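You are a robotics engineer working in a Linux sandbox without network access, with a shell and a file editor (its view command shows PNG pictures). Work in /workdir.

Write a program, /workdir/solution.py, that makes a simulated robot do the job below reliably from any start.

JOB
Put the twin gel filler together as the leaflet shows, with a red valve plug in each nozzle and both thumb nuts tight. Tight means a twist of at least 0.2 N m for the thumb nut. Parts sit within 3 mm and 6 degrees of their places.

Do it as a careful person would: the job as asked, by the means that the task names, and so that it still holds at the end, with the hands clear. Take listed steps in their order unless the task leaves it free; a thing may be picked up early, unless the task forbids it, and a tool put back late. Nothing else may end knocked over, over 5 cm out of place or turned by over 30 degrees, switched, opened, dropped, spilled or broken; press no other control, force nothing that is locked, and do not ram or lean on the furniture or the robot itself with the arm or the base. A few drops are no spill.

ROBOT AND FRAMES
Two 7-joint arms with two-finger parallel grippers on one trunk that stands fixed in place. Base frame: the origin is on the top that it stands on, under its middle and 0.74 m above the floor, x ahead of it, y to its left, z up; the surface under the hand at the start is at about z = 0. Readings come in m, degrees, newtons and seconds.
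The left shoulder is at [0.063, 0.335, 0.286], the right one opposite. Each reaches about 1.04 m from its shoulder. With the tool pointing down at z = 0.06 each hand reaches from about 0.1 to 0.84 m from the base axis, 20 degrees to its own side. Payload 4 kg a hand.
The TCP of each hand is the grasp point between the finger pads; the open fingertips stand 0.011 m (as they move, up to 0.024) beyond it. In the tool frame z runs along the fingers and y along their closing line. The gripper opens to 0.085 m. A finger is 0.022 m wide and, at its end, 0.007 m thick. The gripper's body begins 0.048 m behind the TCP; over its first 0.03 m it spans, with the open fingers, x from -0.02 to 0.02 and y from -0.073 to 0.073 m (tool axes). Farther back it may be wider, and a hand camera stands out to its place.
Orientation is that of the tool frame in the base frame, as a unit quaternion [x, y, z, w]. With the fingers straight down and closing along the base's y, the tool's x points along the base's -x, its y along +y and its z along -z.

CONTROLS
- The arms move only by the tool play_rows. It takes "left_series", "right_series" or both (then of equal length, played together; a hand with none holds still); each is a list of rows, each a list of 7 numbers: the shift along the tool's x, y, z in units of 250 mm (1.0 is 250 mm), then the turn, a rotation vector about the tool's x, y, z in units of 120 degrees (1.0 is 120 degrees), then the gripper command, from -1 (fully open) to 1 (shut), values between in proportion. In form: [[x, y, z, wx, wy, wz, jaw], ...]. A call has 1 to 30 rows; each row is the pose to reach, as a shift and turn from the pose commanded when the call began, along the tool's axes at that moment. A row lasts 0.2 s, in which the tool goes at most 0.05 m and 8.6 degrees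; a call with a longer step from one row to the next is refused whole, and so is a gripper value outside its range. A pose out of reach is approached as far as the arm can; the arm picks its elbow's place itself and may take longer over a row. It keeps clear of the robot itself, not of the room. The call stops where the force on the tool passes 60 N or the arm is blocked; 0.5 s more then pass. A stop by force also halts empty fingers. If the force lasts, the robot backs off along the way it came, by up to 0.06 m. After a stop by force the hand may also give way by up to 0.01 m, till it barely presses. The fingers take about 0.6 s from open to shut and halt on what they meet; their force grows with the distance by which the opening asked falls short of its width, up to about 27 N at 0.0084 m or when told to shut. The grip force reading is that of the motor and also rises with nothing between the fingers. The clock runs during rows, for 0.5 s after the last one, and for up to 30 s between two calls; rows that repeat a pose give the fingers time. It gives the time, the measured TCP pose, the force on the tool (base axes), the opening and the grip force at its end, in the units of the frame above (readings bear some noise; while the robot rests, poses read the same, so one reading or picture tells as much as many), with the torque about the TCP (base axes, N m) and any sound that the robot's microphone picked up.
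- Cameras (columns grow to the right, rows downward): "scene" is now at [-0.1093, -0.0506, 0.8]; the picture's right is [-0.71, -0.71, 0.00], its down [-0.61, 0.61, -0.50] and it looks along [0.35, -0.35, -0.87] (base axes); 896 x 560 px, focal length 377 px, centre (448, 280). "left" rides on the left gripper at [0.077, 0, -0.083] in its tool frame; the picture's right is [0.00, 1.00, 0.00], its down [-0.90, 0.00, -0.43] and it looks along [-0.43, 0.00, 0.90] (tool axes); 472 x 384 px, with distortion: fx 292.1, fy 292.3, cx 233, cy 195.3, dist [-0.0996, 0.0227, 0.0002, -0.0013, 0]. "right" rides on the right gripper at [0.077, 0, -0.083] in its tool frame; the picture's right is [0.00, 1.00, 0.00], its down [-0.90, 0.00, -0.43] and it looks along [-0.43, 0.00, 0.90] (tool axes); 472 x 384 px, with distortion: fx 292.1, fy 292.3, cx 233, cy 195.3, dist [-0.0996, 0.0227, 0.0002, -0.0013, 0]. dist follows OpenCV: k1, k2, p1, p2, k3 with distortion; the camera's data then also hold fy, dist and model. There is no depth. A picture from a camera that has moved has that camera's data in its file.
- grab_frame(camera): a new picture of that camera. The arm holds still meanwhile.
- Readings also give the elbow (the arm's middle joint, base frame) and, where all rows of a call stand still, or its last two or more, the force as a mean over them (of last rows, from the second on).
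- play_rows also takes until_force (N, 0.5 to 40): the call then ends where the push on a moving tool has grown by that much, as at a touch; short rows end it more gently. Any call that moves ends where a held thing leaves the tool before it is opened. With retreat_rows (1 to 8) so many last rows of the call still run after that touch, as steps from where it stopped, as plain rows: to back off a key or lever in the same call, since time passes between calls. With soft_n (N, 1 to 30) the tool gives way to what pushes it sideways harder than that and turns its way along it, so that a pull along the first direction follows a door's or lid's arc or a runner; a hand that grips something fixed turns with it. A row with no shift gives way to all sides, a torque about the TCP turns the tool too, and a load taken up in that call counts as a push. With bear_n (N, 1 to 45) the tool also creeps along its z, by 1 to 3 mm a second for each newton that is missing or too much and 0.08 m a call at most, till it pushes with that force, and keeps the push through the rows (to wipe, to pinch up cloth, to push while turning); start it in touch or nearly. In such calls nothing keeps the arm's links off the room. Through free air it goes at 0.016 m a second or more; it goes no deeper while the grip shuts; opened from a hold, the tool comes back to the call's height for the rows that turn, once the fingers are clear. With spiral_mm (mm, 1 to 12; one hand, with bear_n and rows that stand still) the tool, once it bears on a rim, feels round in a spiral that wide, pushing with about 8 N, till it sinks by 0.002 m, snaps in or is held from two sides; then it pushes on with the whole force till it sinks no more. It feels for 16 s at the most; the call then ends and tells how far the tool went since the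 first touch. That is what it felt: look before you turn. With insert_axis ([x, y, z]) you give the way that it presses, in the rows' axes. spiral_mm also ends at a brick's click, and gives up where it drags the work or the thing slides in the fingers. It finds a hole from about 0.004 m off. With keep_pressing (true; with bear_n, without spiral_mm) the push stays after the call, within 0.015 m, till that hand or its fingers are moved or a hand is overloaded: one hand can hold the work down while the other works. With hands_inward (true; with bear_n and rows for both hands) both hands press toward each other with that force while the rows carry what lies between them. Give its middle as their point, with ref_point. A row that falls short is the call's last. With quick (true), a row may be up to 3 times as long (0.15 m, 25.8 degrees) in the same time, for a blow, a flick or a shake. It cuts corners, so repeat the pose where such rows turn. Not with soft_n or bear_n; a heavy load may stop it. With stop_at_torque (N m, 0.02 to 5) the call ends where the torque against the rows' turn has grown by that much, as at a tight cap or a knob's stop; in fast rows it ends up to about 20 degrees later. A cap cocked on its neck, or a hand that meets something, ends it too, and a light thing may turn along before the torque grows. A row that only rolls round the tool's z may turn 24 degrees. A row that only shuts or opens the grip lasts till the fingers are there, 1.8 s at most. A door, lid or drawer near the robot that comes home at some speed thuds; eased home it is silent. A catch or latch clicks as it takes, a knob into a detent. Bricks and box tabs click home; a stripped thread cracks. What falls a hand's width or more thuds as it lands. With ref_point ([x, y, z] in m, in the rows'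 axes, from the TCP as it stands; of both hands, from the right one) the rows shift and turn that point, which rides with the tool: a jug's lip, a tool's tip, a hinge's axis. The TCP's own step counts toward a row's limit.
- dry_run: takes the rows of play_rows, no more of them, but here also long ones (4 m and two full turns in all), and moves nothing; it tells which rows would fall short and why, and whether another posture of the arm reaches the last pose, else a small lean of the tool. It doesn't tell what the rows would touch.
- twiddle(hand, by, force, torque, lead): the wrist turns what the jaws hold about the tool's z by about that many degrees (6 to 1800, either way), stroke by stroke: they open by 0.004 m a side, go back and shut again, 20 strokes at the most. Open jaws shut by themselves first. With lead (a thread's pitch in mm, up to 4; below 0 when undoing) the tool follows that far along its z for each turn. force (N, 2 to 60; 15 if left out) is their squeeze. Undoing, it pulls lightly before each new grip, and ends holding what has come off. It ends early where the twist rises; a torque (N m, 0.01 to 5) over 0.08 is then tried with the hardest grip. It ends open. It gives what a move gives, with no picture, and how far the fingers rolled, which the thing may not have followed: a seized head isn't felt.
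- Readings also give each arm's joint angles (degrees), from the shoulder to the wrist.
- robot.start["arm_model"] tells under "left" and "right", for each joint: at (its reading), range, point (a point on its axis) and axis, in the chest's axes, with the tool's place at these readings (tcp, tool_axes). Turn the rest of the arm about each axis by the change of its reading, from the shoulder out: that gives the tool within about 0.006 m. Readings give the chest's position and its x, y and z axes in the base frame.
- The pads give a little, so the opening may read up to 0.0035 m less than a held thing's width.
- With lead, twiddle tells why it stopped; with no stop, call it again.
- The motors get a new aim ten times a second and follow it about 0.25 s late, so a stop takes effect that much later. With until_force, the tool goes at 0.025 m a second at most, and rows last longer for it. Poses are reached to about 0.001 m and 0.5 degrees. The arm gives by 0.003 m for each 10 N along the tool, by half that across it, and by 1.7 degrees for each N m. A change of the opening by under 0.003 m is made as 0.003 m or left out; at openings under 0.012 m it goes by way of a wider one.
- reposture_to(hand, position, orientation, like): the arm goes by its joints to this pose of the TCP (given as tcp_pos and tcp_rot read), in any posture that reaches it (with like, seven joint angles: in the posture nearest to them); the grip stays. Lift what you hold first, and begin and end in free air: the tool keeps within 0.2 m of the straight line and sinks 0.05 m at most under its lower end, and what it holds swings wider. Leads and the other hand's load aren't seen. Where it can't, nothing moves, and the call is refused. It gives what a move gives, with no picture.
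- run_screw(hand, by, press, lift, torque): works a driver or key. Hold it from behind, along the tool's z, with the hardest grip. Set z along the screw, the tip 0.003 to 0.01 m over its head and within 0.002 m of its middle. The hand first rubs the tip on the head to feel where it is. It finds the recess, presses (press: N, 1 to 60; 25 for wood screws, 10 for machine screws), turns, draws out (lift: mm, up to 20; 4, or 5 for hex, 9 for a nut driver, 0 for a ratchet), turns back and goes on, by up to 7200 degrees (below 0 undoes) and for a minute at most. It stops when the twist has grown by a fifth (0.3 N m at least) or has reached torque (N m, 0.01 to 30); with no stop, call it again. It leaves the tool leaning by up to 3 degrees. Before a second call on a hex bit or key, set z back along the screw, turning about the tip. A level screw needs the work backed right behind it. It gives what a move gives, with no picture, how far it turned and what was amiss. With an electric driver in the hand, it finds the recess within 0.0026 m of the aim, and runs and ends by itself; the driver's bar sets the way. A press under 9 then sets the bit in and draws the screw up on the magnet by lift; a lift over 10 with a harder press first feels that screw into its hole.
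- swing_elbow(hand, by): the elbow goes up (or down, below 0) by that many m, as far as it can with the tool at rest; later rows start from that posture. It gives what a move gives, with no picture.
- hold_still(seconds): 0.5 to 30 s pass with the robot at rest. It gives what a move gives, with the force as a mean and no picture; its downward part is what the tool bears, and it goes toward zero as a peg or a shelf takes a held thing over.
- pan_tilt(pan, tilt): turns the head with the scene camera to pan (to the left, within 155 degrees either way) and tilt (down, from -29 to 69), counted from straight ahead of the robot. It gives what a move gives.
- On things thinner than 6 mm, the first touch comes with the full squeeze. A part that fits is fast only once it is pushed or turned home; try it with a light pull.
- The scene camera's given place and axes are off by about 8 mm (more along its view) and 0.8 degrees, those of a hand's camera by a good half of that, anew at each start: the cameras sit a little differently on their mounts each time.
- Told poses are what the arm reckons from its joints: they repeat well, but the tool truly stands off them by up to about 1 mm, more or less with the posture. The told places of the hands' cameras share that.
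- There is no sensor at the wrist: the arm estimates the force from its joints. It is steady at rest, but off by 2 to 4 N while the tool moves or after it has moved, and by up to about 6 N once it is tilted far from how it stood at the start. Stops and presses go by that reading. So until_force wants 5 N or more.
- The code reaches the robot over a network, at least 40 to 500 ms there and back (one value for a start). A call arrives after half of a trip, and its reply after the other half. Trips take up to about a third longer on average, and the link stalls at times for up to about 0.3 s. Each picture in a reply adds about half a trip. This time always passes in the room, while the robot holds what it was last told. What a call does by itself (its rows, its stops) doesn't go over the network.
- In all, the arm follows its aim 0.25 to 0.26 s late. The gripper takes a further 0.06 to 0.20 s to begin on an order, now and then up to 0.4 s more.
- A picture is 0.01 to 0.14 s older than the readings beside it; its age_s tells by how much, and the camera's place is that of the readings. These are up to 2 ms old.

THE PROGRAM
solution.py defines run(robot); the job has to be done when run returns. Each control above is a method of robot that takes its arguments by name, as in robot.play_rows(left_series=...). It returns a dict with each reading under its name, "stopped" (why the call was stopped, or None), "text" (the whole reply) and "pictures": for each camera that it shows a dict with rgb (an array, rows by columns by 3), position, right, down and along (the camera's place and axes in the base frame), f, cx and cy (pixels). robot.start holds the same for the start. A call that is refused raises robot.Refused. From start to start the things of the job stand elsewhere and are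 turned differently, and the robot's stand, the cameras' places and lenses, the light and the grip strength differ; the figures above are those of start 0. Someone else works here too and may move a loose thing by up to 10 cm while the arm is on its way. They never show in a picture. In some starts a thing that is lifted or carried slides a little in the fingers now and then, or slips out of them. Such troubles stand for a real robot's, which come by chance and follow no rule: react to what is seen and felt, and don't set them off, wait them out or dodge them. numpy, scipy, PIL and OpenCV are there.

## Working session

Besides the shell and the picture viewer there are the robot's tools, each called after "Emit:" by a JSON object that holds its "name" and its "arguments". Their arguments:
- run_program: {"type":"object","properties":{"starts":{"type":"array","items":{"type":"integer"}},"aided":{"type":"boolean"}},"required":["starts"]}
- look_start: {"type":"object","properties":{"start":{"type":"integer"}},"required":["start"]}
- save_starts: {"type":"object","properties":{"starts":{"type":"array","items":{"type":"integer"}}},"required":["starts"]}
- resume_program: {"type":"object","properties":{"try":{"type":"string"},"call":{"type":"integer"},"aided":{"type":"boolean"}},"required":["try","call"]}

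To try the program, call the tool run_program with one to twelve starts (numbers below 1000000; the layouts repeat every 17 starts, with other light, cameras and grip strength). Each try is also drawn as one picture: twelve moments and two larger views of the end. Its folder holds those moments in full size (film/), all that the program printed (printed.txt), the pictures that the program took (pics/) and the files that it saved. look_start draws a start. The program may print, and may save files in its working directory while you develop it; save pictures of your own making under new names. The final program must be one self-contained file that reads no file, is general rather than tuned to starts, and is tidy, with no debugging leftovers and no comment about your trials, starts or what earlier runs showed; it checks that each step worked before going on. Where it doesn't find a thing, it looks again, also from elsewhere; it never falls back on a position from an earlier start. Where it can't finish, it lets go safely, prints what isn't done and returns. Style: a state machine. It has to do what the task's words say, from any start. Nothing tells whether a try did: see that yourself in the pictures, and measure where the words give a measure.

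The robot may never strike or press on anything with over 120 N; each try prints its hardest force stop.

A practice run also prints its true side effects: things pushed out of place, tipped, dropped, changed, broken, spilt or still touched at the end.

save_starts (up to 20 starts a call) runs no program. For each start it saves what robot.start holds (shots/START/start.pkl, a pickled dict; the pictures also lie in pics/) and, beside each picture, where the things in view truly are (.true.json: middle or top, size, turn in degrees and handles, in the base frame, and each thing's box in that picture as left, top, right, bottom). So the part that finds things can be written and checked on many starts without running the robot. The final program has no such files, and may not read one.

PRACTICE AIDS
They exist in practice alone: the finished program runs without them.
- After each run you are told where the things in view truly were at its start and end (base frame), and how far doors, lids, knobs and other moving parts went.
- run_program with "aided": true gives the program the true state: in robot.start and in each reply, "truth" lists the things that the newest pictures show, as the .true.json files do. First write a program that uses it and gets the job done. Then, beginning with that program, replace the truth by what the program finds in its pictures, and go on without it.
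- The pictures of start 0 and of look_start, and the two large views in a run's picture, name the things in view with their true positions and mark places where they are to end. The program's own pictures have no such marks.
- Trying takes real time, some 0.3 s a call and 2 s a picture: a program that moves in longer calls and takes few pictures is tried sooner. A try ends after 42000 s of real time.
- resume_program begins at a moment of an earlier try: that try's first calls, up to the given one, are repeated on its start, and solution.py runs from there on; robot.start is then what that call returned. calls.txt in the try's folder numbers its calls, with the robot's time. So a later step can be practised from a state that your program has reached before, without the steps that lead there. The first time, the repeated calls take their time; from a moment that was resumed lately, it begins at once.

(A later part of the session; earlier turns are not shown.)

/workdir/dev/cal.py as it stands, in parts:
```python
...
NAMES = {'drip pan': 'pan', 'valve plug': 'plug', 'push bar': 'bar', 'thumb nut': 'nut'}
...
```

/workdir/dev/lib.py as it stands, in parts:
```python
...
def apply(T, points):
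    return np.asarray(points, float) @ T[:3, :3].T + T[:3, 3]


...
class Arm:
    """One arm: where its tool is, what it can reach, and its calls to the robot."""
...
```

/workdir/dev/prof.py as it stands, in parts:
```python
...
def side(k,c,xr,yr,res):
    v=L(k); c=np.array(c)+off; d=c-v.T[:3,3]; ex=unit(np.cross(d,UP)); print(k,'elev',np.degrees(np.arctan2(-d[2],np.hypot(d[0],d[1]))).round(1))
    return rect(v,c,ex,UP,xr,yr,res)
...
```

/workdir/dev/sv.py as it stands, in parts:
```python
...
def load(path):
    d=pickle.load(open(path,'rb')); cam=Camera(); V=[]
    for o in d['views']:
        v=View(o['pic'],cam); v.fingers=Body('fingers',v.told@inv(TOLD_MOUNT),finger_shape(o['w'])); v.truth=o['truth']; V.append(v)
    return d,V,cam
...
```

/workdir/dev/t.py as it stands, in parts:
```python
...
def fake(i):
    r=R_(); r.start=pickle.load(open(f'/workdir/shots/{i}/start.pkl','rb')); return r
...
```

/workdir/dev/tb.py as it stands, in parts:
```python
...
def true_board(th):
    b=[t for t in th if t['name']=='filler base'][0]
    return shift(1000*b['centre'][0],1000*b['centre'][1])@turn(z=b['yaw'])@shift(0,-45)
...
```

```bash
cd /workdir && cat dev/h_mech.py dev/h_survey.py dev/h_nut.py
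```

```text
import pickle, time, os
np.set_printoptions(precision=1, suppress=True, linewidth=200)
SURVEY = [(-260, 110, 180), (-260, -80, 0), (-30, -80, 180), (-30, 120, 90), (190, 120, 180), (190, -80, 0), (380, -80, 0), (380, 110, 0)]
NAMES = {'drip pan': 'pan', 'valve plug': 'plug', 'push bar': 'bar', 'thumb nut': 'nut'}
STEPS = [('pan', 0, 12, 10), ('nozzle plate', 0, 72, 96), ('nozzle', -32, 53, 27), ('nozzle', 32, 53, 27), ('plug', -32, 82, 12), ('plug', 32, 82, 12),
         ('barrel', -32, 88, 14), ('barrel', 32, 88, 14), ('piston', -32, 102, 42), ('piston', 32, 102, 42), ('clamp plate', 0, 144, 53), ('nut', -80, 152, 16), ('nut', 80, 152, 16), ('bar', 0, 185, 12)]
class Spy:
    def __init__(s, robot): s.robot = robot; s.n = 0; s.truth = None
    def __getattr__(s, k): return getattr(s.robot, k)
    def grab_frame(s, camera):
        o = s.robot.grab_frame(camera=camera); s.truth = o.get('truth'); s.pic = o['pictures'][camera]; return o
def tr(spy, kind, near):
    L = [t for t in (spy.truth or []) if NAMES.get(t['name'], t['name']) == kind]
    return min(L, key=lambda t: norm(1000 * np.array(t['centre']) - near)) if L else None
def run(robot):
    spy = Spy(robot)
    B = find_board([View(robot.start["pictures"]["scene"], Camera())])
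    arm, idle = sorted((Arm(spy, s) for s in ("left", "right")), key=lambda a: norm(a.shoulder[:2] - B[:2, 3]))
    idle.move(shift(*(idle.shoulder[:2] + (200, 0)), 380) @ downward(yaw_and_lean(idle.T)[0] - heading(idle.T[:3, 3] - idle.shoulder)))
    arm.move(shift(z=max(0, 320 - arm.T[2, 3])) @ arm.T)
    plan = Planner(arm); board = Body("board", B)
    plan.things += [board, Body("zone", B @ shift(0, 45), Shape().block(130, 70, 0, 176, opaque=False)),
                    Body("zone", B, Shape().block(500, 260, 0, 105, opaque=False).block(330, 200, 0, 268, y=440, opaque=False))]
    V = [plan.look_at(apply(B, (x, y, 0)), 350, heading(B[:3, 0]) + yaw) for x, y, yaw in SURVEY]
    placed = calibrate(V, board); base = placed[0]; parts = placed[1:]
    for t in robot.start['truth']:
        kind = NAMES.get(t['name'], t['name']); c = 1000 * np.array(t['centre'])
        if kind == 'leaflet': plan.things = [TABLE, board, Body(kind, shift(*c[:2]) @ turn(z=t['yaw']) @ shift(0, -96) @ LEAFLET_FACE), base]
        elif kind in HOLDS and 'plate' not in kind:
            b = Body(kind, shift(*c[:2], 1000 * t['foot_top_z'][0]) @ turn(z=t['yaw'])); b.tilted = t['tilt']
            refine({b: (3, 3, 0, 0, 0, 0 if kind in ROUND else 3)}, V); parts.append(b)
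    plan.things += parts
    loose = [p for p in parts if not getattr(p, 'tilted', 0)]
    def snap(name):
        v = arm.look(); pickle.dump(dict(pic=spy.pic, truth=spy.truth, w=arm.opening, mount=arm.camera.mount, grey=arm.camera.grey, things=[(b.kind, b.T) for b in plan.things], load=plan.load and plan.load[1]), open(name + '.pkl', 'wb')); return v
    for n, (kind, x, z, lead) in enumerate(STEPS):
        goal = base.T @ shift(x, 0, z); best = None
        for part in [p for p in loose if p.kind == kind]:
            others = [part]
            for hold, lean, yaw in itertools.product(HOLDS[kind], (0,) if kind == 'nut' else (0, 10, -10, 20, -20, 30), range(0, 360, 15) if kind in ROUND else (0, 180)):
                G = hold.tool(yaw, lean); T = part.T @ G; op = min(hold.width + 16, 85); way = [T @ shift(z=-d) for d in (0, 15, 35, 70)]
                e = arm.ease(way).min()
                if e < 2: continue
                r = min(plan.room(way, op, others).min(), plan.room(T, hold.width, others).min())
                if r < 2: continue
                for spin in ((0 - yaw, 180 - yaw) if kind in ROUND else (0, 180)):
                    P = goal @ turn(z=spin); way = [shift(z=d) @ P @ G for d in (0, lead / 2, lead + 20)]
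                    e2 = arm.ease(way).min(); r2 = plan.room(way, hold.width + 6, others).min()
                    s = min(e, e2, 12) + min(r, 12) - abs(lean) + min(r2, 2) * 3
                    if e2 > 1 and r2 > -3 and (best is None or s > best[0]): best = (s, part, hold, G, P, op, (lean, yaw, spin, e, r, e2, r2))
        if best is None: print(kind, 'no plan'); continue
        s, part, hold, G, P, op, info = best; print(n, kind, np.array(info), 't', arm.reply['time'])
        arm.asked = op
        if not plan.travel(part.T @ G @ shift(z=-70)): print('no way', arm.reply['text'], part.T @ G @ shift(z=-70), arm.T); return
        v = snap(f'{n}_a'); T0 = part.T.copy(); refine({part: (3, 3, 0, 0, 0, 0 if kind in ROUND else 3)}, [v], plan.things)
        print('  relook', part.T[:3, 3] - T0[:3, 3], round(edge_match(part, [v]), 2))
        arm.move(part.T @ G @ shift(z=-20)); ok = arm.move(part.T @ G, until_force=8); arm.grip(0); v = snap(f'{n}_b')
        print('  grip', ok, round(arm.opening, 1), arm.reply[arm.side + '_grasp_force'])
        loose.remove(part); plan.things.remove(part)
        G = inv(part.T) @ arm.T; part.T = arm.T @ shift(y=-(inv(G) @ shift(*hold.point))[1, 3]) @ inv(G); G = inv(part.T) @ arm.T
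        F0 = arm.force; arm.move(shift(z=40) @ arm.T); plan.load = (part.shape, inv(G))
        if not plan.travel(shift(z=lead + 15) @ P @ G): print('no way 2'); return
        for gap in (15, 4):
            v = snap(f'{n}_c{gap}'); part.T = arm.T @ inv(G); T0 = inv(G); B0 = base.T.copy()
            refine({part: (2, 1, 0.3, 1, 2, 0.5)}, [v], plan.things, axes=arm.T[:3, :3]); G = inv(part.T) @ arm.T
            m = Body('base', base.T.copy()); refine({m: (1, 1, 0, 0, 0, 0.3)}, [v], [part] + [b for b in plan.things if b is not base])
            print('  hand', inv(G)[:3, 3] - T0[:3, 3], rotation_vector(inv(T0 @ G)), round(edge_match(part, [v]), 2), 'base', (inv(B0) @ m.T)[:3, 3], round(edge_match(m, [v], [part]), 2))
            Q = m.T @ inv(base.T) @ P
            if kind in ROUND: Q = Q @ turn(z=heading((inv(Q) @ part.T)[:3, 0]))
            arm.move(shift(z=lead + 4) @ Q @ G)
        F0 = arm.force
        for force in (6, 12, 25):
            ok = arm.move(shift(z=-6) @ Q @ G, until_force=force)
            print('  push', force, ok, (inv(Q) @ arm.reading @ inv(G))[:3, 3], arm.force - F0, arm.reply['text'][:arm.reply['text'].find('time:')][:300].replace('\n', ' '))
            if ok or kind == 'nut' or abs((inv(Q) @ arm.reading @ inv(G))[2, 3]) < 1.5: break
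        snap(f'{n}_d')
        if kind == 'nut':
            for k in range(4):
                arm.call('twiddle', by=1800, force=15, torque=0.3, lead=1.25)
                print('  twiddle', (inv(Q) @ arm.reading @ inv(G))[:3, 3], arm.joints, arm.reply['time'], arm.reply['stopped'], arm.reply['text'][:700].replace('\n', ' '))
                snap(f'{n}_t{k}')
                if arm.reply['stopped']: break
        arm.grip(hold.width + 8); plan.load = None; part.T = Q; plan.things.append(part)
        arm.move(shift(z=max(lead, 30) + 15) @ arm.T); v = snap(f'{n}_e'); t = tr(spy, kind, part.middle)
        if t: print('  truth', apply(inv(base.T), 1000 * np.array(t['centre'])), t['tilt'], 1000 * np.array(t['foot_top_z']) - 8)
        print('  base', [(t['centre'], t['yaw'], t['tilt']) for t in spy.truth if t['name'] == 'filler base'])
import pickle, time
SURVEY = [(-260, 110, 180), (-260, -80, 0), (-30, -80, 180), (-30, 120, 90), (190, 120, 180), (190, -80, 0), (380, -80, 0), (380, 110, 0)]
def run(robot):
    view = View(robot.start["pictures"]["scene"], Camera())
    B = find_board([view])
    arms = sorted((Arm(robot, s) for s in ("left", "right")), key=lambda a: norm(a.shoulder[:2] - B[:2, 3]))
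    arm, idle = arms
    park = shift(*(idle.shoulder[:2] + (200, 0)), 380) @ downward(yaw_and_lean(idle.T)[0] - heading(idle.T[:3, 3] - idle.shoulder))
    assert idle.move(park)
    if not arm.move(shift(z=max(0, 320 - arm.T[2, 3])) @ arm.T): print('lift short')
    plan = Planner(arm)
    plan.things += [Body("board", B), Body("zone", B @ shift(0, 45), Shape().block(130, 70, 0, 176, opaque=False)),
                    Body("zone", B, Shape().block(500, 260, 0, 105, opaque=False).block(330, 200, 0, 268, y=440, opaque=False))]
    out = []
    grab = robot.grab_frame
    class Spy:
        def __getattr__(s, k): return getattr(robot, k)
        def grab_frame(s, camera):
            o = robot.grab_frame(camera=camera); out.append(dict(pic=o['pictures'][camera], truth=o.get('truth'), w=arm.opening)); return o
    arm.robot = Spy()
    for x, y, yaw in SURVEY:
        t0 = time.process_time()
        v = plan.look_at(apply(B, (x, y, 0)), 350, heading(B[:3, 0]) + yaw)
        yw, ln = yaw_and_lean(arm.T)
        if v is None or norm(ln) > 20: print((x, y, yaw), v is not None, np.round(apply(inv(B), arm.T[:3, 3])), round(wrap(yw - heading(B[:3, 0]))), round(norm(ln)), np.round(arm.joints), np.round(np.ravel(arm.posture(arm.T))), round(time.process_time() - t0, 2), arm.reply['time'])
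    pickle.dump(dict(views=out, B=B, side=arm.side, start=robot.start), open('survey.pkl', 'wb'))
import pickle
np.set_printoptions(precision=2, suppress=True, linewidth=200)
class Spy:
    def __init__(s, robot):
        s.robot = robot; s.start = {**pickle.load(open('/workdir/shots/16/start.pkl', 'rb')), **{k: v for k, v in robot.start.items()}}
    def __getattr__(s, k): return getattr(s.robot, k)
    def grab_frame(s, camera):
        o = s.robot.grab_frame(camera=camera); s.truth = o.get('truth'); s.pic = o['pictures'][camera]; return o
def run(robot):
    spy = Spy(robot); arm = Arm(spy, 'right'); arm.asked = 0
    def show(tag):
        arm.look(); t = [t for t in spy.truth if t['name'] == 'thumb nut' and t['centre'][2] > 0.1]; c = [t for t in spy.truth if t['name'] == 'clamp plate']; b = [t for t in spy.truth if t['name'] == 'filler base']
        print(tag, arm.T[:3, 3], arm.joints[6], 'F', arm.force, 'M', arm.torque[2], round(arm.opening, 1), arm.reply['stopped'], arm.reply['time'], [(x['centre'], x['yaw'], x['tilt']) for x in t + c + b])
    show('start'); T0 = arm.T.copy()
    def roll(by, dz=0, **kw):
        n = int(abs(by) / 23) + 1
        return arm.play([arm.T @ shift(z=dz * k / n) @ turn(z=by * k / n) for k in range(1, n + 1)], **kw)
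    for k in range(7):
        arm.grip(36); roll(arm.joints[6] - 150); arm.grip(0); show('back')
        roll(150, 0.4); roll(150, 0.4); show('turned')
```

```bash
cd /workdir && cat dev/t.py dev/sv.py dev/cal.py dev/tb.py dev/det.py dev/dbg.py; ls runs; ls shots/0 shots/0/pics; cat shots/0/pics/*scene.true.json | head -c 3000
```

```text
import sys,pickle,glob,json; sys.path.insert(0,'/workdir/dev')
from lib import *
class R_: pass
def fake(i):
    r=R_(); r.start=pickle.load(open(f'/workdir/shots/{i}/start.pkl','rb')); return r
def save(path,ims,cols=None):
    cols=cols or len(ims); h=max(i.shape[0] for i in ims); w=max(i.shape[1] for i in ims)
    W=np.zeros((h*((len(ims)+cols-1)//cols),w*cols,3),np.uint8)
    for k,i in enumerate(ims):
        if i.ndim==2: i=np.dstack([i]*3)
        W[(k//cols)*h:(k//cols)*h+i.shape[0],(k%cols)*w:(k%cols)*w+i.shape[1]]=np.clip(i,0,255)
    cv2.imwrite(path,W[...,::-1])
def draw(v,bodies,scale=1,others=(),box=None,col=(0,255,0)):
    im=cv2.resize(v.image.astype(np.uint8),None,fx=scale,fy=scale,interpolation=cv2.INTER_CUBIC); pts=[]
    for b in bodies:
        uv=visible_edges(v,b,[*bodies,*others])[1]; pts.append(uv)
        for p in uv: cv2.circle(im,tuple(np.round((p+0.5)*scale-0.5).astype(int)),0 if scale<3 else 1,col,-1)
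    if box:
        c=v.project(bodies[0].middle)*scale
        x0=int(np.clip(c[0]-box/2,0,max(0,im.shape[1]-box))); y0=int(np.clip(c[1]-box/2,0,max(0,im.shape[0]-box))); im=im[y0:y0+box,x0:x0+box]
    return im
from t import *
def load(path):
    d=pickle.load(open(path,'rb')); cam=Camera(); V=[]
    for o in d['views']:
        v=View(o['pic'],cam); v.fingers=Body('fingers',v.told@inv(TOLD_MOUNT),finger_shape(o['w'])); v.truth=o['truth']; V.append(v)
    return d,V,cam
if __name__=='__main__':
    d,V,cam=load(sys.argv[1]); save('/tmp/a.png',[v.image for v in V],4)
def loaded(p):
    d,V,cam=load(p); c=pickle.load(open(p.replace('survey','cal'),'rb')); cam.mount=c['mount']; cam.grey=c['grey']
    return d,V,Body('board',c['board']),[Body(k,T) for k,T in zip(BOARD_PLACES,c['placed'])]
def surveys(): return [p for p in sorted(glob.glob('/workdir/runs/*/survey.pkl')) if pickle.load(open(p,'rb'))['views']]
from sv import *
from tb import true_board
import time
np.set_printoptions(precision=2,suppress=True,linewidth=200)
def things(V):
    out=[]
    for v in V:
        tr=v.truth; tr=tr['things'] if isinstance(tr,dict) else tr
        for t in tr:
            if not any(t['name']==o['name'] and t['centre']==o['centre'] for o in out): out.append(t)
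    return out
if __name__=='__main__':
  for p in sorted(glob.glob('../runs/*/survey.pkl')):
    d,V,cam=load(p)
    if not V: continue
    t0=time.time(); board=Body('board',d['B']); P=calibrate(V,board); th=things(V); B=true_board(th)
    print(p[8:19],round(time.time()-t0,1),cam.mount[:3,3],rotation_vector(cam.mount),'board',(inv(B)@board.T)[:2,3],[ (inv(board.T)@b.T)[:2,3] for b in P],np.array([edge_match(b,V,P+[board]) for b in [board]+P]))
    pickle.dump(dict(mount=cam.mount,grey=cam.grey,board=board.T,placed=[b.T for b in P]),open(p.replace('survey','cal'),'wb'))
  save('/tmp/a.png',[draw(v,[board]+P) for v in V],4)
NAMES = {'drip pan': 'pan', 'valve plug': 'plug', 'push bar': 'bar', 'thumb nut': 'nut'}
def truth_bodies(V):
    out=[]
    for t in things(V):
        kind=NAMES.get(t['name'],t['name']); c=1000*np.array(t['centre'])
        if kind in HOLDS:
            b=Body(kind,shift(*c[:2],1000*t['foot_top_z'][0])@turn(z=t['yaw'])); b.t=t; b.c=c; out.append(b)
    return out
from t import *
import time
def true_board(th):
    b=[t for t in th if t['name']=='filler base'][0]
    return shift(1000*b['centre'][0],1000*b['centre'][1])@turn(z=b['yaw'])@shift(0,-45)
if __name__=='__main__':
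  for i in range(17):
    th=json.load(open(f'/workdir/shots/{i}/pics/000_scene.true.json'))['things']
    r=fake(i); v=View(r.start['pictures']['scene'],Camera()); t0=time.time()
    T=find_board(v); B=true_board(th); E=inv(B)@T
    L=[t for t in th if t['name']=='leaflet']
    print(i,np.round(E[:2,3]),round(heading(E[:3,0])),round(time.time()-t0,2),[(np.round(apply(inv(B),1000*np.array(t['centre']))),wrap(t['yaw']-heading(B[:3,0]))) for t in L], np.round(1000*np.array(r.start['left_tcp_pos'])),np.round(1000*np.array(r.start['right_tcp_pos'])))
from cal import *
ims=[]
for p in surveys():
    if len(sys.argv)>1 and not any(a in p for a in sys.argv[1:]): continue
    d,V,board,P=loaded(p); T=truth_bodies(V); t0=time.time()
    L=find_leaflet(V,board); known=[TABLE,board,*P]+([L] if L else []); print(p[-22:-11],'leaflet',L and (apply(inv(board.T)@L.T,(0,-148.5,0)).round(),round(edge_match(L,V),2)),round(time.time()-t0,1))
    line=''; F=[]
    for kind,n in (('pan',1),('bar',1),('nut',2),('plug',2),('nozzle',2),('piston',2),('barrel',2)):
        found=find_parts(kind,n+1,V,known); known+=found[:n]; F+=found[:n]
        for k,b in enumerate(found):
            C=[t for t in T if t.kind==kind]; c=apply(b.T,(0,0,b.shape.hull[:,2].max()/2))
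            t=min(C,key=lambda t:norm(t.c-c)) if C else None
            line+=f" {'!!' if k>=n else ''}{kind}:{b.score:.2f} e{norm(t.c-c):.1f} {tilt(b.T):.0f}/{t.t['tilt']}{'' if b.resting else '*'}"
        if len(found)<n: line+=f' MISSING {kind}'
    print('  ',line,round(time.time()-t0,1))
save('/tmp/a.png',[draw(v,F,1,known) for v in V],4)
from cal import *
ims=[]
for tag,kind in [a.split(':') for a in sys.argv[1:]]:
    p=[p for p in surveys() if 'start'+tag in p][0]; d,V,board,P=loaded(p); L=find_leaflet(V,board); known=[TABLE,board,*P,L]
    T=[t for t in truth_bodies(V) if t.kind==kind]; print(tag,kind,[t.c for t in T])
    for pt in sightings(kind,V,known)[:5]:
        b=fit_part(kind,pt,V,known); s=b.score; print('  ',pt,apply(inv(board.T),pt),round(s,2),round(tilt(b.T)),b.middle,clearance(b.T,b.shape.balls(),known))
        vs=sorted(V,key=lambda v:-v.sees(apply(b.T,b.shape.core),known).sum())[:2]
        for v in vs:
            im=draw(v,[b],2,known,150); c=draw(type('X',(),dict(image=np.dstack([255*colour(v,kind)]*3),project=v.project))(),[],2); q=v.project(b.middle)*2
            x0=int(np.clip(q[0]-75,0,c.shape[1]-150)); y0=int(np.clip(q[1]-75,0,c.shape[0]-150)); ims.append(np.vstack([im,c[y0:y0+150,x0:x0+150]]))
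save('/tmp/a.png',ims,12)
002_start10
003_start10
004_start15
005_start15
006_start15
007_start15
008_start15
009_start10
009_start14
010_start14
011_start19
011_start20
011_start22
011_start24
011_start25
011_start26
011_start27
011_start30
011_start32
012_start16
013_start16
014_start16
shots/0:
pics
start.pkl

shots/0/pics:
000_left.json
000_left.png
000_left.true.json
000_right.json
000_right.png
000_right.true.json
000_scene.json
000_scene.png
000_scene.true.json
{"time_s": 0.0, "things": [{"name": "drip pan", "centre": [0.528, -0.55, 0.015], "size": [0.124, 0.058, 0.016], "yaw": -45.0, "tilt": 14, "foot_top_z": [0.0, 0.03], "box": [398, 164, 420, 201]}, {"name": "nozzle plate", "centre": [0.679, -0.516, 0.022], "size": [0.19, 0.05, 0.008], "yaw": 135.0, "tilt": 0, "foot_top_z": [0.018, 0.026], "box": [355, 138, 378, 185]}, {"name": "nozzle", "centre": [0.272, 0.008, 0.021], "size": [0.042, 0.042, 0.041], "yaw": -81.0, "tilt": 0, "foot_top_z": [0.0, 0.041], "box": [283, 368, 305, 389]}, {"name": "valve plug", "centre": [0.521, -0.181, 0.018], "size": [0.016, 0.016, 0.02], "yaw": -66.0, "tilt": 0, "foot_top_z": [0.008, 0.028], "box": [299, 254, 306, 261]}, {"name": "barrel", "centre": [0.43, -0.477, 0.028], "size": [0.04, 0.04, 0.056], "yaw": -175.0, "tilt": 0, "foot_top_z": [0.0, 0.056], "box": [406, 199, 422, 224]}, {"name": "piston", "centre": [0.347, -0.341, 0.055], "size": [0.033, 0.033, 0.095], "yaw": -149.0, "tilt": 0, "foot_top_z": [0.008, 0.103], "box": [390, 241, 404, 269]}, {"name": "nozzle", "centre": [0.32, -0.15, 0.029], "size": [0.042, 0.042, 0.041], "yaw": 130.0, "tilt": 0, "foot_top_z": [0.008, 0.049], "box": [330, 304, 350, 322]}, {"name": "valve plug", "centre": [0.233, -0.146, 0.018], "size": [0.016, 0.016, 0.02], "yaw": -56.0, "tilt": 0, "foot_top_z":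 [0.008, 0.028], "box": [361, 339, 368, 347]}, {"name": "barrel", "centre": [0.448, -0.119, 0.036], "size": [0.04, 0.04, 0.056], "yaw": -4.0, "tilt": 0, "foot_top_z": [0.008, 0.064], "box": [283, 274, 309, 301]}, {"name": "piston", "centre": [0.21, -0.217, 0.055], "size": [0.033, 0.033, 0.095], "yaw": 29.0, "tilt": 0, "foot_top_z": [0.008, 0.103], "box": [388, 312, 403, 338]}, {"name": "clamp plate", "centre": [0.738, -0.457, 0.022], "size": [0.19, 0.05, 0.008], "yaw": 135.0, "tilt": 0, "foot_top_z": [0.018, 0.026], "box": [325, 138, 352, 185]}, {"name": "push bar", "centre": [0.436, -0.029, 0.015], "size": [0.11, 0.022, 0.014], "yaw": -45.0, "tilt": 0, "foot_top_z": [0.008, 0.022], "box": [257, 297, 280, 343]}, {"name": "thumb nut", "centre": [0.4, -0.064, 0.014], "size": [0.026, 0.026, 0.012], "yaw": -48.0, "tilt": 0, "foot_top_z": [0.008, 0.02], "box": [285, 314, 298, 326]}, {"name": "thumb nut", "centre": [0.163, -0.101, 0.006], "size": [0.026, 0.026, 0.012], "yaw": -61.0, "tilt": 0, "foot_top_z": [0.0, 0.012], "box": [363, 375, 376, 388]}, {"name": "leaflet", "centre": [0.252, -0.57, 0.133], "size": [0.42, 0.193, 0.265], "yaw": 146.0, "tilt": 0, "foot_top_z": [0.0, 0.265], "box": [436, 154, 557, 304]}, {"name": "filler base", "centre": [0.499, -0.35, 0.092], "size": [0.2, 0.11, 0.168], "yaw": 135.0, "tilt": 0, "foot_top_z": [0.008, 0.176], "box": [336, 158, 385, 259]}]}
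```

View /workdir/start0/pics/000_scene.png

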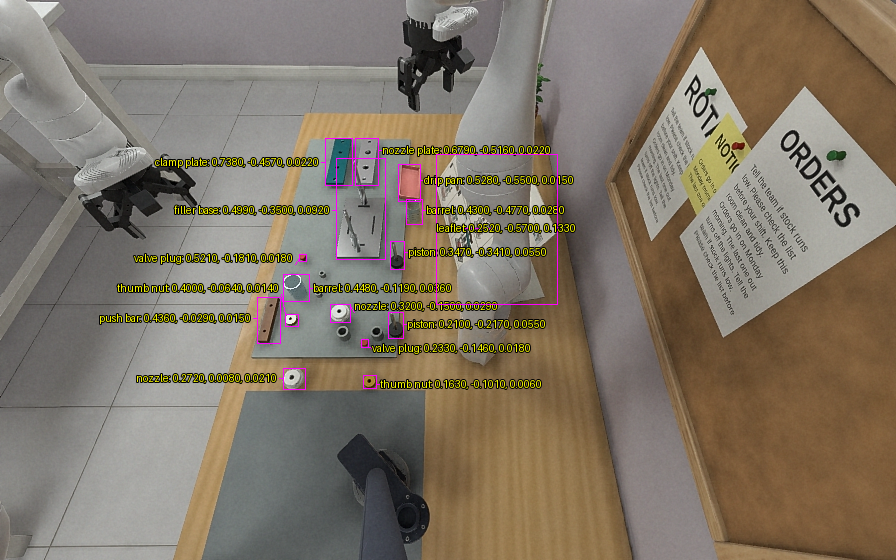

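```bash
cd /workdir/dev && cat > layouts.py <<'EOF'
from cal import *
for i in range(17):
    th=[]
    for c in ('scene','left','right'):
        for t in json.load(open(f'/workdir/shots/{i}/pics/000_{c}.true.json'))['things']:
            if not any(t['name']==o['name'] and t['centre']==o['centre'] for o in th): th.append(t)
    B=true_board(th); r=fake(i)
    arm=min((Arm(r,s) for s in ('left','right')),key=lambda a:norm(a.shoulder[:2]-B[:2,3]))
    s=f"{i} {arm.side[0]} "
    for t in sorted(th,key=lambda t:t['name']):
        k=NAMES.get(t['name'],t['name'])
        if 'plate' in k or k in('filler base',): continue
        c=1000*np.array(t['centre']); p=apply(inv(B),c)
        s+=f"{k}({p[0]:.0f},{p[1]:.0f}|r{norm(c[:2]-arm.shoulder[:2]):.0f}{'|t%d'%t['tilt'] if t['tilt'] else ''}) "
    print(s, len(th))
EOF
python3 layouts.py; ls /workdir/runs/013_start16 /workdir/runs/00{4,5,6,7,8}_start15/pics | head -120
```

```text
0 r barrel(-41,184|r397) barrel(199,-82|r445) pan(-162,166|r516|t14) leaflet(19,375|r304) nozzle(414,-48|r404) nozzle(268,30|r320) piston(114,146|r288) piston(298,155|r192) bar(272,-137|r486) nut(272,-87|r436) nut(414,107|r256) plug(104,-90|r487) plug(332,89|r257)  16
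1 r barrel(51,192|r311) barrel(269,39|r311) pan(-253,162|r603|t10) leaflet(-23,362|r344) nozzle(182,167|r226) nozzle(331,87|r258) piston(117,147|r284) piston(412,49|r310) bar(57,-55|r480) nut(169,30|r350) nut(412,-87|r441) plug(241,-151|r502) plug(339,-102|r448)  16
2 l barrel(154,70|r346) barrel(241,-93|r190) pan(-117,175|r629|t8) filler board(0,-0|r448) nozzle(287,150|r326) nozzle(407,-7|r140) piston(6,199|r542) piston(250,90|r293) bar(150,-129|r274) nut(374,139|r290) nut(405,189|r336) plug(36,-135|r387) plug(204,172|r386)  16
3 r barrel(159,40|r324) barrel(211,104|r247) pan(-301,165|r597|t7) leaflet(-54,391|r327) nozzle(392,79|r292) nozzle(205,184|r173) piston(-6,136|r345) piston(414,4|r370) bar(133,-108|r472) nut(333,74|r278) nut(372,-125|r480|t20) plug(21,-112|r519) plug(364,131|r234)  16
4 r barrel(135,186|r243) barrel(395,-62|r413) pan(-340,146|r689) leaflet(-4,388|r326) nozzle(361,186|r164) nozzle(251,148|r208) piston(418,111|r253) piston(260,17|r332) bar(190,-147|r508) nut(169,16|r361) nut(296,-60|r405) plug(-137,-149|r672) plug(175,136|r253)  16
5 r barrel(-7,182|r366|t13) barrel(196,196|r195) pan(-141,169|r494|t11) leaflet(37,337|r283) nozzle(309,-124|r469) nozzle(288,83|r264) piston(82,219|r270|t72) piston(279,18|r330) bar(97,-125|r521) nut(301,174|r173|t19) nut(369,25|r324|t24) plug(-30,-135|r595) plug(191,87|r289)  16
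6 r barrel(162,143|r256) barrel(410,106|r255) pan(-207,146|r563) leaflet(-13,384|r336) nozzle(307,-23|r367) nozzle(209,-128|r485) piston(-51,145|r421) piston(339,193|r152) bar(-219,-150|r731) nut(260,58|r292) nut(193,-50|r414) plug(145,-76|r455) plug(214,17|r344)  16
7 r barrel(42,157|r336) barrel(345,-108|r454) pan(-298,175|r642|t6) leaflet(13,392|r311) nozzle(371,102|r249) nozzle(359,188|r162) piston(111,242|r234|t100) piston(204,-80|r441) bar(-133,175|r484|t7) nut(270,53|r296) nut(409,3|r354) plug(-86,-121|r618) plug(259,128|r225)  16
8 r barrel(161,40|r345) barrel(385,131|r223) pan(-214,171|r562|t9) leaflet(-31,348|r352) nozzle(397,44|r310) nozzle(383,-93|r442) piston(54,193|r307) piston(445,-21|r386|t100) bar(162,-147|r517) nut(253,-130|r480) nut(239,11|r344) plug(9,-106|r548) plug(230,191|r179|t180)  16
9 r barrel(31,143|r354) barrel(190,-95|r460) pan(-313,146|r665) leaflet(-42,330|r363) nozzle(378,152|r202) nozzle(241,125|r235) piston(-66,214|r409|t65) piston(258,-108|r458) bar(-42,-89|r567) nut(255,-7|r358) nut(412,51|r308) plug(52,-85|r508) plug(168,103|r287)  16
10 l barrel(160,39|r320) barrel(401,26|r173) pan(-161,167|r660|t6) filler board(0,-0|r445) leaflet(50,388|r649) nozzle(274,-35|r184) nozzle(322,155|r316) piston(69,194|r489) bar(56,-79|r371) nut(372,-48|r109|t20) nut(199,-83|r230) plug(-132,-121|r553) plug(210,-124|r212)  16
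11 r barrel(142,191|r236) barrel(260,-34|r384) pan(-211,107|r582) leaflet(-8,382|r331) nozzle(291,193|r155) nozzle(235,121|r240) piston(71,188|r296) piston(385,189|r170) bar(-57,-87|r573) nut(201,-88|r450) nut(359,127|r222) plug(115,-73|r466) plug(317,-7|r352)  16
12 r barrel(90,184|r281) barrel(179,-89|r456) pan(-339,138|r691) leaflet(-34,372|r355) nozzle(188,24|r347) nozzle(392,29|r324) piston(-11,189|r367) piston(450,-60|r425|t100) bar(-86,-125|r621) nut(221,192|r183) nut(310,-60|r405) plug(198,-149|r509) plug(359,132|r216)  16
13 r barrel(156,135|r269) barrel(337,156|r191) pan(-320,150|r672) leaflet(-40,389|r365) nozzle(409,87|r273) nozzle(246,-120|r473) piston(42,239|r300|t100) piston(397,-130|r482) bar(-44,-95|r574) nut(404,-41|r396) nut(342,93|r254) plug(-90,140|r461) plug(283,169|r181)  16
14 r barrel(136,183|r248) barrel(404,141|r221) pan(-259,134|r620) leaflet(-45,353|r369) nozzle(382,-103|r454) nozzle(397,-19|r373) piston(16,190|r345) piston(404,49|r308) bar(-23,-111|r574) nut(226,-63|r421) nut(192,167|r223|t29) plug(114,-55|r453) plug(240,110|r251)  16
15 r barrel(152,191|r228) barrel(407,-90|r444|t90) pan(-243,137|r601) leaflet(33,340|r288) nozzle(247,34|r320) nozzle(167,28|r353) piston(146,98|r302) piston(351,136|r212) bar(-6,-102|r554) nut(237,-113|r465) nut(303,-101|r447) plug(108,-138|r528) plug(261,129|r224)  16
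16 r barrel(80,149|r312) barrel(175,109|r279) pan(-313,134|r669) leaflet(-31,352|r353) nozzle(372,18|r331) nozzle(390,150|r207) piston(159,194|r222) piston(187,-18|r388) bar(91,-111|r512) nut(291,-101|r447) nut(313,5|r341) plug(158,-79|r455) plug(349,-97|r444)  16
/workdir/runs/004_start15/pics:
000_left.json
000_left.png
000_right.json
000_right.png
000_scene.json
000_scene.png
006_right.json
006_right.png
011_right.json
011_right.png
016_right.json
016_right.png
020_right.json
020_right.png
025_right.json
025_right.png
030_right.json
030_right.png
035_right.json
035_right.png
039_right.json
039_right.png
044_right.json
044_right.png
049_right.json
049_right.png
053_right.json
053_right.png
058_right.json
058_right.png
062_right.json
062_right.png
067_right.json
067_right.png
071_right.json
071_right.png
076_right.json
076_right.png
081_right.json
081_right.png
086_right.json
086_right.png
090_right.json
090_right.png
092_right.json
092_right.png
097_right.json
097_right.png
099_right.json
099_right.png
104_right.json
104_right.png
106_right.json
106_right.png
110_right.json
110_right.png
115_right.json
115_right.png
119_right.json
119_right.png
122_right.json
122_right.png
126_right.json
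126_right.png

/workdir/runs/005_start15/pics:
000_left.json
000_left.png
000_right.json
000_right.png
000_scene.json
000_scene.png
006_right.json
006_right.png

/workdir/runs/006_start15/pics:
000_left.json
000_left.png
000_right.json
000_right.png
000_scene.json
000_scene.png
006_right.json
006_right.png
010_right.json
010_right.png
015_right.json
015_right.png
020_right.json
020_right.png
025_right.json
025_right.png
029_right.json
029_right.png
034_right.json
034_right.png
039_right.json
039_right.png
043_right.json
043_right.png
048_right.json
048_right.png
053_right.json
053_right.png
057_right.json
057_right.png
062_right.json
062_right.png
067_right.json
067_right.png
071_right.json
071_right.png
076_right.json
076_right.png
081_right.json
081_right.png
083_right.json
083_right.png
089_right.json
```

```bash
cd /workdir; ls; ls runs/013_start16 | tr '\n' ' '; ls /tmp/*.png | head -30; cat runs/013_start16/printed.txt | cut -c1-260 | head -90
```

```text
build.py
dev
pics
runs
shots
solution.py
src
start0
0_a.pkl 0_b.pkl 0_c15.pkl 0_c4.pkl 0_d.pkl 0_e.pkl 10_a.pkl 10_b.pkl 10_c15.pkl 10_c4.pkl 10_d.pkl 10_e.pkl 11_a.pkl 11_b.pkl 11_c15.pkl 11_c4.pkl 11_d.pkl 11_e.pkl 11_t0.pkl 11_t1.pkl 11_t2.pkl 11_t3.pkl 12_a.pkl 12_b.pkl 12_c15.pkl 12_c4.pkl 12_d.pkl 12_e.pkl 12_t0.pkl 13_a.pkl 13_b.pkl 13_c15.pkl 13_c4.pkl 13_d.pkl 13_e.pkl 1_a.pkl 1_b.pkl 1_c15.pkl 1_c4.pkl 1_d.pkl 1_e.pkl 2_a.pkl 2_b.pkl 2_c15.pkl 2_c4.pkl 2_d.pkl 2_e.pkl 3_a.pkl 3_b.pkl 3_c15.pkl 3_c4.pkl 3_d.pkl 3_e.pkl 4_a.pkl 4_b.pkl 4_c15.pkl 4_c4.pkl 4_d.pkl 4_e.pkl 5_a.pkl 5_b.pkl 5_c15.pkl 5_c4.pkl 5_d.pkl 5_e.pkl 6_a.pkl 6_b.pkl 6_c15.pkl 6_c4.pkl 6_d.pkl 6_e.pkl 7_a.pkl 7_b.pkl 7_c15.pkl 7_c4.pkl 7_d.pkl 7_e.pkl 8_a.pkl 8_b.pkl 8_c15.pkl 8_c4.pkl 8_d.pkl 8_e.pkl 9_a.pkl 9_b.pkl 9_c15.pkl 9_c4.pkl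 9_d.pkl 9_e.pkl calls.txt film film.png pics printed.txt solution.py /tmp/a.png
/tmp/scenes0.png
/tmp/scenes1.png
/tmp/scenes2.png
0 pan [  0.  180.  180.   18.4   6.   32.9   1.9] t 51.4
  relook [-0.3  0.3  0. ] 0.91
  grip True 2.8 26.8
  hand [-0.1  0.2 -0.1] [ 0.4  0.3 -0. ] 0.73 base [ 0.4  0.1 -0. ] 0.73
  hand [ 0.   0.3 -0. ] [ 0.   0.1 -0.3] 0.69 base [ 0.2  0.4 -0. ] 0.77
  push 6 False [ 0.7  0.5 -0.1] [-1.4  1.9  1.8] 
  truth [ 0.8  0.1 20. ] 0 [12. 28.]
  base [([0.499, -0.35, 0.092], 135.0, 0)]
1 nozzle plate [ 0.   0.   0.  21.3 10.  32.2  6.6] t 80.7
  relook [-0.7  0.4  0. ] 0.74
  grip True 50.1 32.2
  hand [-0.1  0.2 -0.2] [-0.3  0.4  0.1] 0.78 base [0. 0. 0.] 0.0
  hand [ 0.   0.  -0.1] [-0.1 -0.  -0. ] 0.79 base [0. 0. 0.] 0.0
  push 6 False [-0.2  0.3  0.5] [-1.1 -0.6  1. ] 
  truth [ 0.8  0.1 76. ] 0 [72. 80.]
  base [([0.499, -0.35, 0.092], 135.0, 0)]
2 nozzle [ 0.   0.   0.  12.9 20.5 32.9  2.5] t 111.7
  relook [-0.4 -0.  -0. ] 0.79
  grip True 42.0 31.6
  hand [-0.5  0.2  0.1] [-0.2 -0.5 -0. ] 0.64 base [ 0.5 -0.1 -0. ] 0.43
  hand [-0.2  0.2  0.1] [-0.2 -0.2 -0. ] 0.58 base [ 0.2  0.1 -0. ] 0.44
  push 6 False [0.5 0.3 0.5] [-1.8 -0.3  2.6] 
  truth [-30.3   0.1  75. ] 0 [54. 95.]
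  base [([0.499, -0.35, 0.092], 135.0, 0)]
3 nozzle [  10.   330.  -330.     8.7   19.9   33.8    0.6] t 138.4
  relook [-0.2  0.4 -0. ] 0.83
  grip True 41.7 31.2
  hand [-0.7  0.3  0.1] [-0.1 -1.1  0. ] 0.6 base [-0.5  0.3 -0. ] 0.4
  hand [-0.3  0.   0.1] [-0.1 -0.3  0. ] 0.63 base [-0.1  0.2 -0. ] 0.45
  push 6 False [0.1 0.1 1.1] [-1.1  0.3  1.6] 
  truth [33.3  0.1 75. ] 0 [54. 95.]
  base [([0.499, -0.35, 0.092], 135.0, 0)]
4 plug [ 0.   0.   0.  29.3 13.5 32.9  2.2] t 168.6
  relook [-0.3 -0.1 -0. ] 0.85
  grip True 15.1 31.7
  hand [-1.1  0.5  0. ] [ 0.  -1.2 -0. ] 0.53 base [ 0.1  0.1 -0. ] 0.47
  hand [ 0.7 -0.1  0. ] [-0.1 -0.3 -0. ] 0.35 base [ 0.1  0.1 -0. ] 0.49
  push 6 False [-0.3 -0.3 10.6] [0.2 0.6 1.1] 
  push 12 False [-0.1 -0.4 10.5] [0.6 0.8 0.5] 
  push 25 False [-0.7 -0.9  4.9] [-3.4  2.2 19.7] 
  truth [-31.   -0.6  97. ] 2 [ 87. 107.]
  base [([0.499, -0.35, 0.092], 135.0, 0)]
5 plug [ 0.   0.   0.  37.3 13.5 31.5  2.2] t 196.4
  relook [ 0.  -0.1 -0. ] 0.83
  grip True 15.1 32.1
  hand [-0.4 -0.2  0. ] [ 0.  -1.8  0. ] 0.58 base [-0.3  0.3 -0. ] 0.33
  hand [0.1 0.1 0. ] [ 0.1 -1.   0. ] 0.73 base [-0.2  0.3 -0. ] 0.34
  push 6 False [-0.4 -0.2 10.9] [-1.   1.8  0.7] 
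  push 12 False [-0.5 -0.5 10.5] [-0.7  1.8 -0.3] 
  push 25 False [-1.  -0.8  1.5] [-1.6  1.5 14. ] 
  truth [32.6 -0.6 93. ] 3 [ 83. 104.]
  base [([0.499, -0.35, 0.092], 135.0, 0)]
6 barrel [  0.   75.  -75.   12.5  32.2  32.9  27.7] t 228.3
  relook [0.2 0.4 0. ] 0.54
  grip True 40.0 32.1
  hand [-0.  -0.2 -0.1] [ 0.5 -0.1  0. ] 0.52 base [ 0.5  0.1 -0. ] 0.51
  hand [-0.4 -0.  -0.1] [ 0.  -0.4 -0. ] 0.51 base [0.3 0.2 0. ] 0.48
  push 6 False [-0.4 -0.7  0.5] [-1.1  1.6  2.8] 
  truth [-32.5   0.8 116. ] 0 [ 88. 144.]
  base [([0.499, -0.35, 0.092], 135.0, 0)]
7 barrel [   0.   120.  -120.    14.2   23.2   31.5   27.6] t 253.8
  relook [-0.3  0.3 -0. ] 0.41
  grip True 39.5 31.7
  hand [-0.1 -0.1 -0.1] [ 0.5 -0.1 -0. ] 0.49 base [-0.1  0.1 -0. ] 0.39
  hand [ 0.1  0.2 -0.1] [-0.2  0.1  0. ] 0.52 base [-0.3  0.1 -0. ] 0.4
  push 6 False [0.  0.5 0.2] [-1.5  0.1  0.2] 
  truth [ 32.6  -0.6 116. ] 0 [ 88. 144.]
  base [([0.499, -0.35, 0.092], 135.0, 0)]
8 piston [ 0.   0.   0.  12.4 38.5 32.9 10. ] t 278.0
  relook [-0.1  0.5  0. ] 0.72
  grip True 8.1 31.7
  hand [-0.2  0.2  0. ] [-0.  -0.9 -0. ] 0.77 base [ 0.1 -0.1  0. ] 0.58
  hand [-0. -0. -0.] [ 0.1 -0.3  0. ] 0.75 base [ 0.3 -0.2  0. ] 0.56
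  push 6 False [-0.3 -0.  37.3] [-0.6 -0.5  0.3] 
  push 12 True [-1.  -0.8 -2.2] [-0.9 -2.6  8.1] 
  truth [-30.3  -1.3 147. ] 1 [ 99. 195.]
  base [([0.499, -0.35, 0.092], 135.0, 0)]
9 piston [ 10.   75.  -75.   12.5  44.9  33.3   8.3] t 305.5
  relook [-0.5  0.1 -0. ] 0.73
  grip True 8.1 31.7
  hand [-0.7  0.2  0.2] [-0.1 -0.9  0. ] 0.84 base [0.  0.5 0. ] 0.54
  hand [-0.1 -0.   0. ] [ 0.1 -0.1 -0. ] 0.84 base [ 0.3  0.5 -0. ] 0.54
  push 6 False [-0.  -0.6 36.3] [ 0.6  1.8 -1.2] 
  push 12 True [-0.5 -0.8 -3.4] [1.6 1.3 5.2] 
  truth [ 32.6   0.8 146. ] 1 [ 98. 194.]
  base [([0.499, -0.35, 0.092], 135.0, 0)]
10 clamp plate [ 0.   0.   0.  12.  11.  32.2 15.2] t 332.6
  relook [-0.5  0.6  0. ] 0.9
  grip True 50.1 32.0
  hand [ 0.1  0.2 -0.2] [-0.1  0.1  0. ] 0.82 base [0. 0. 0.] 0.0
```

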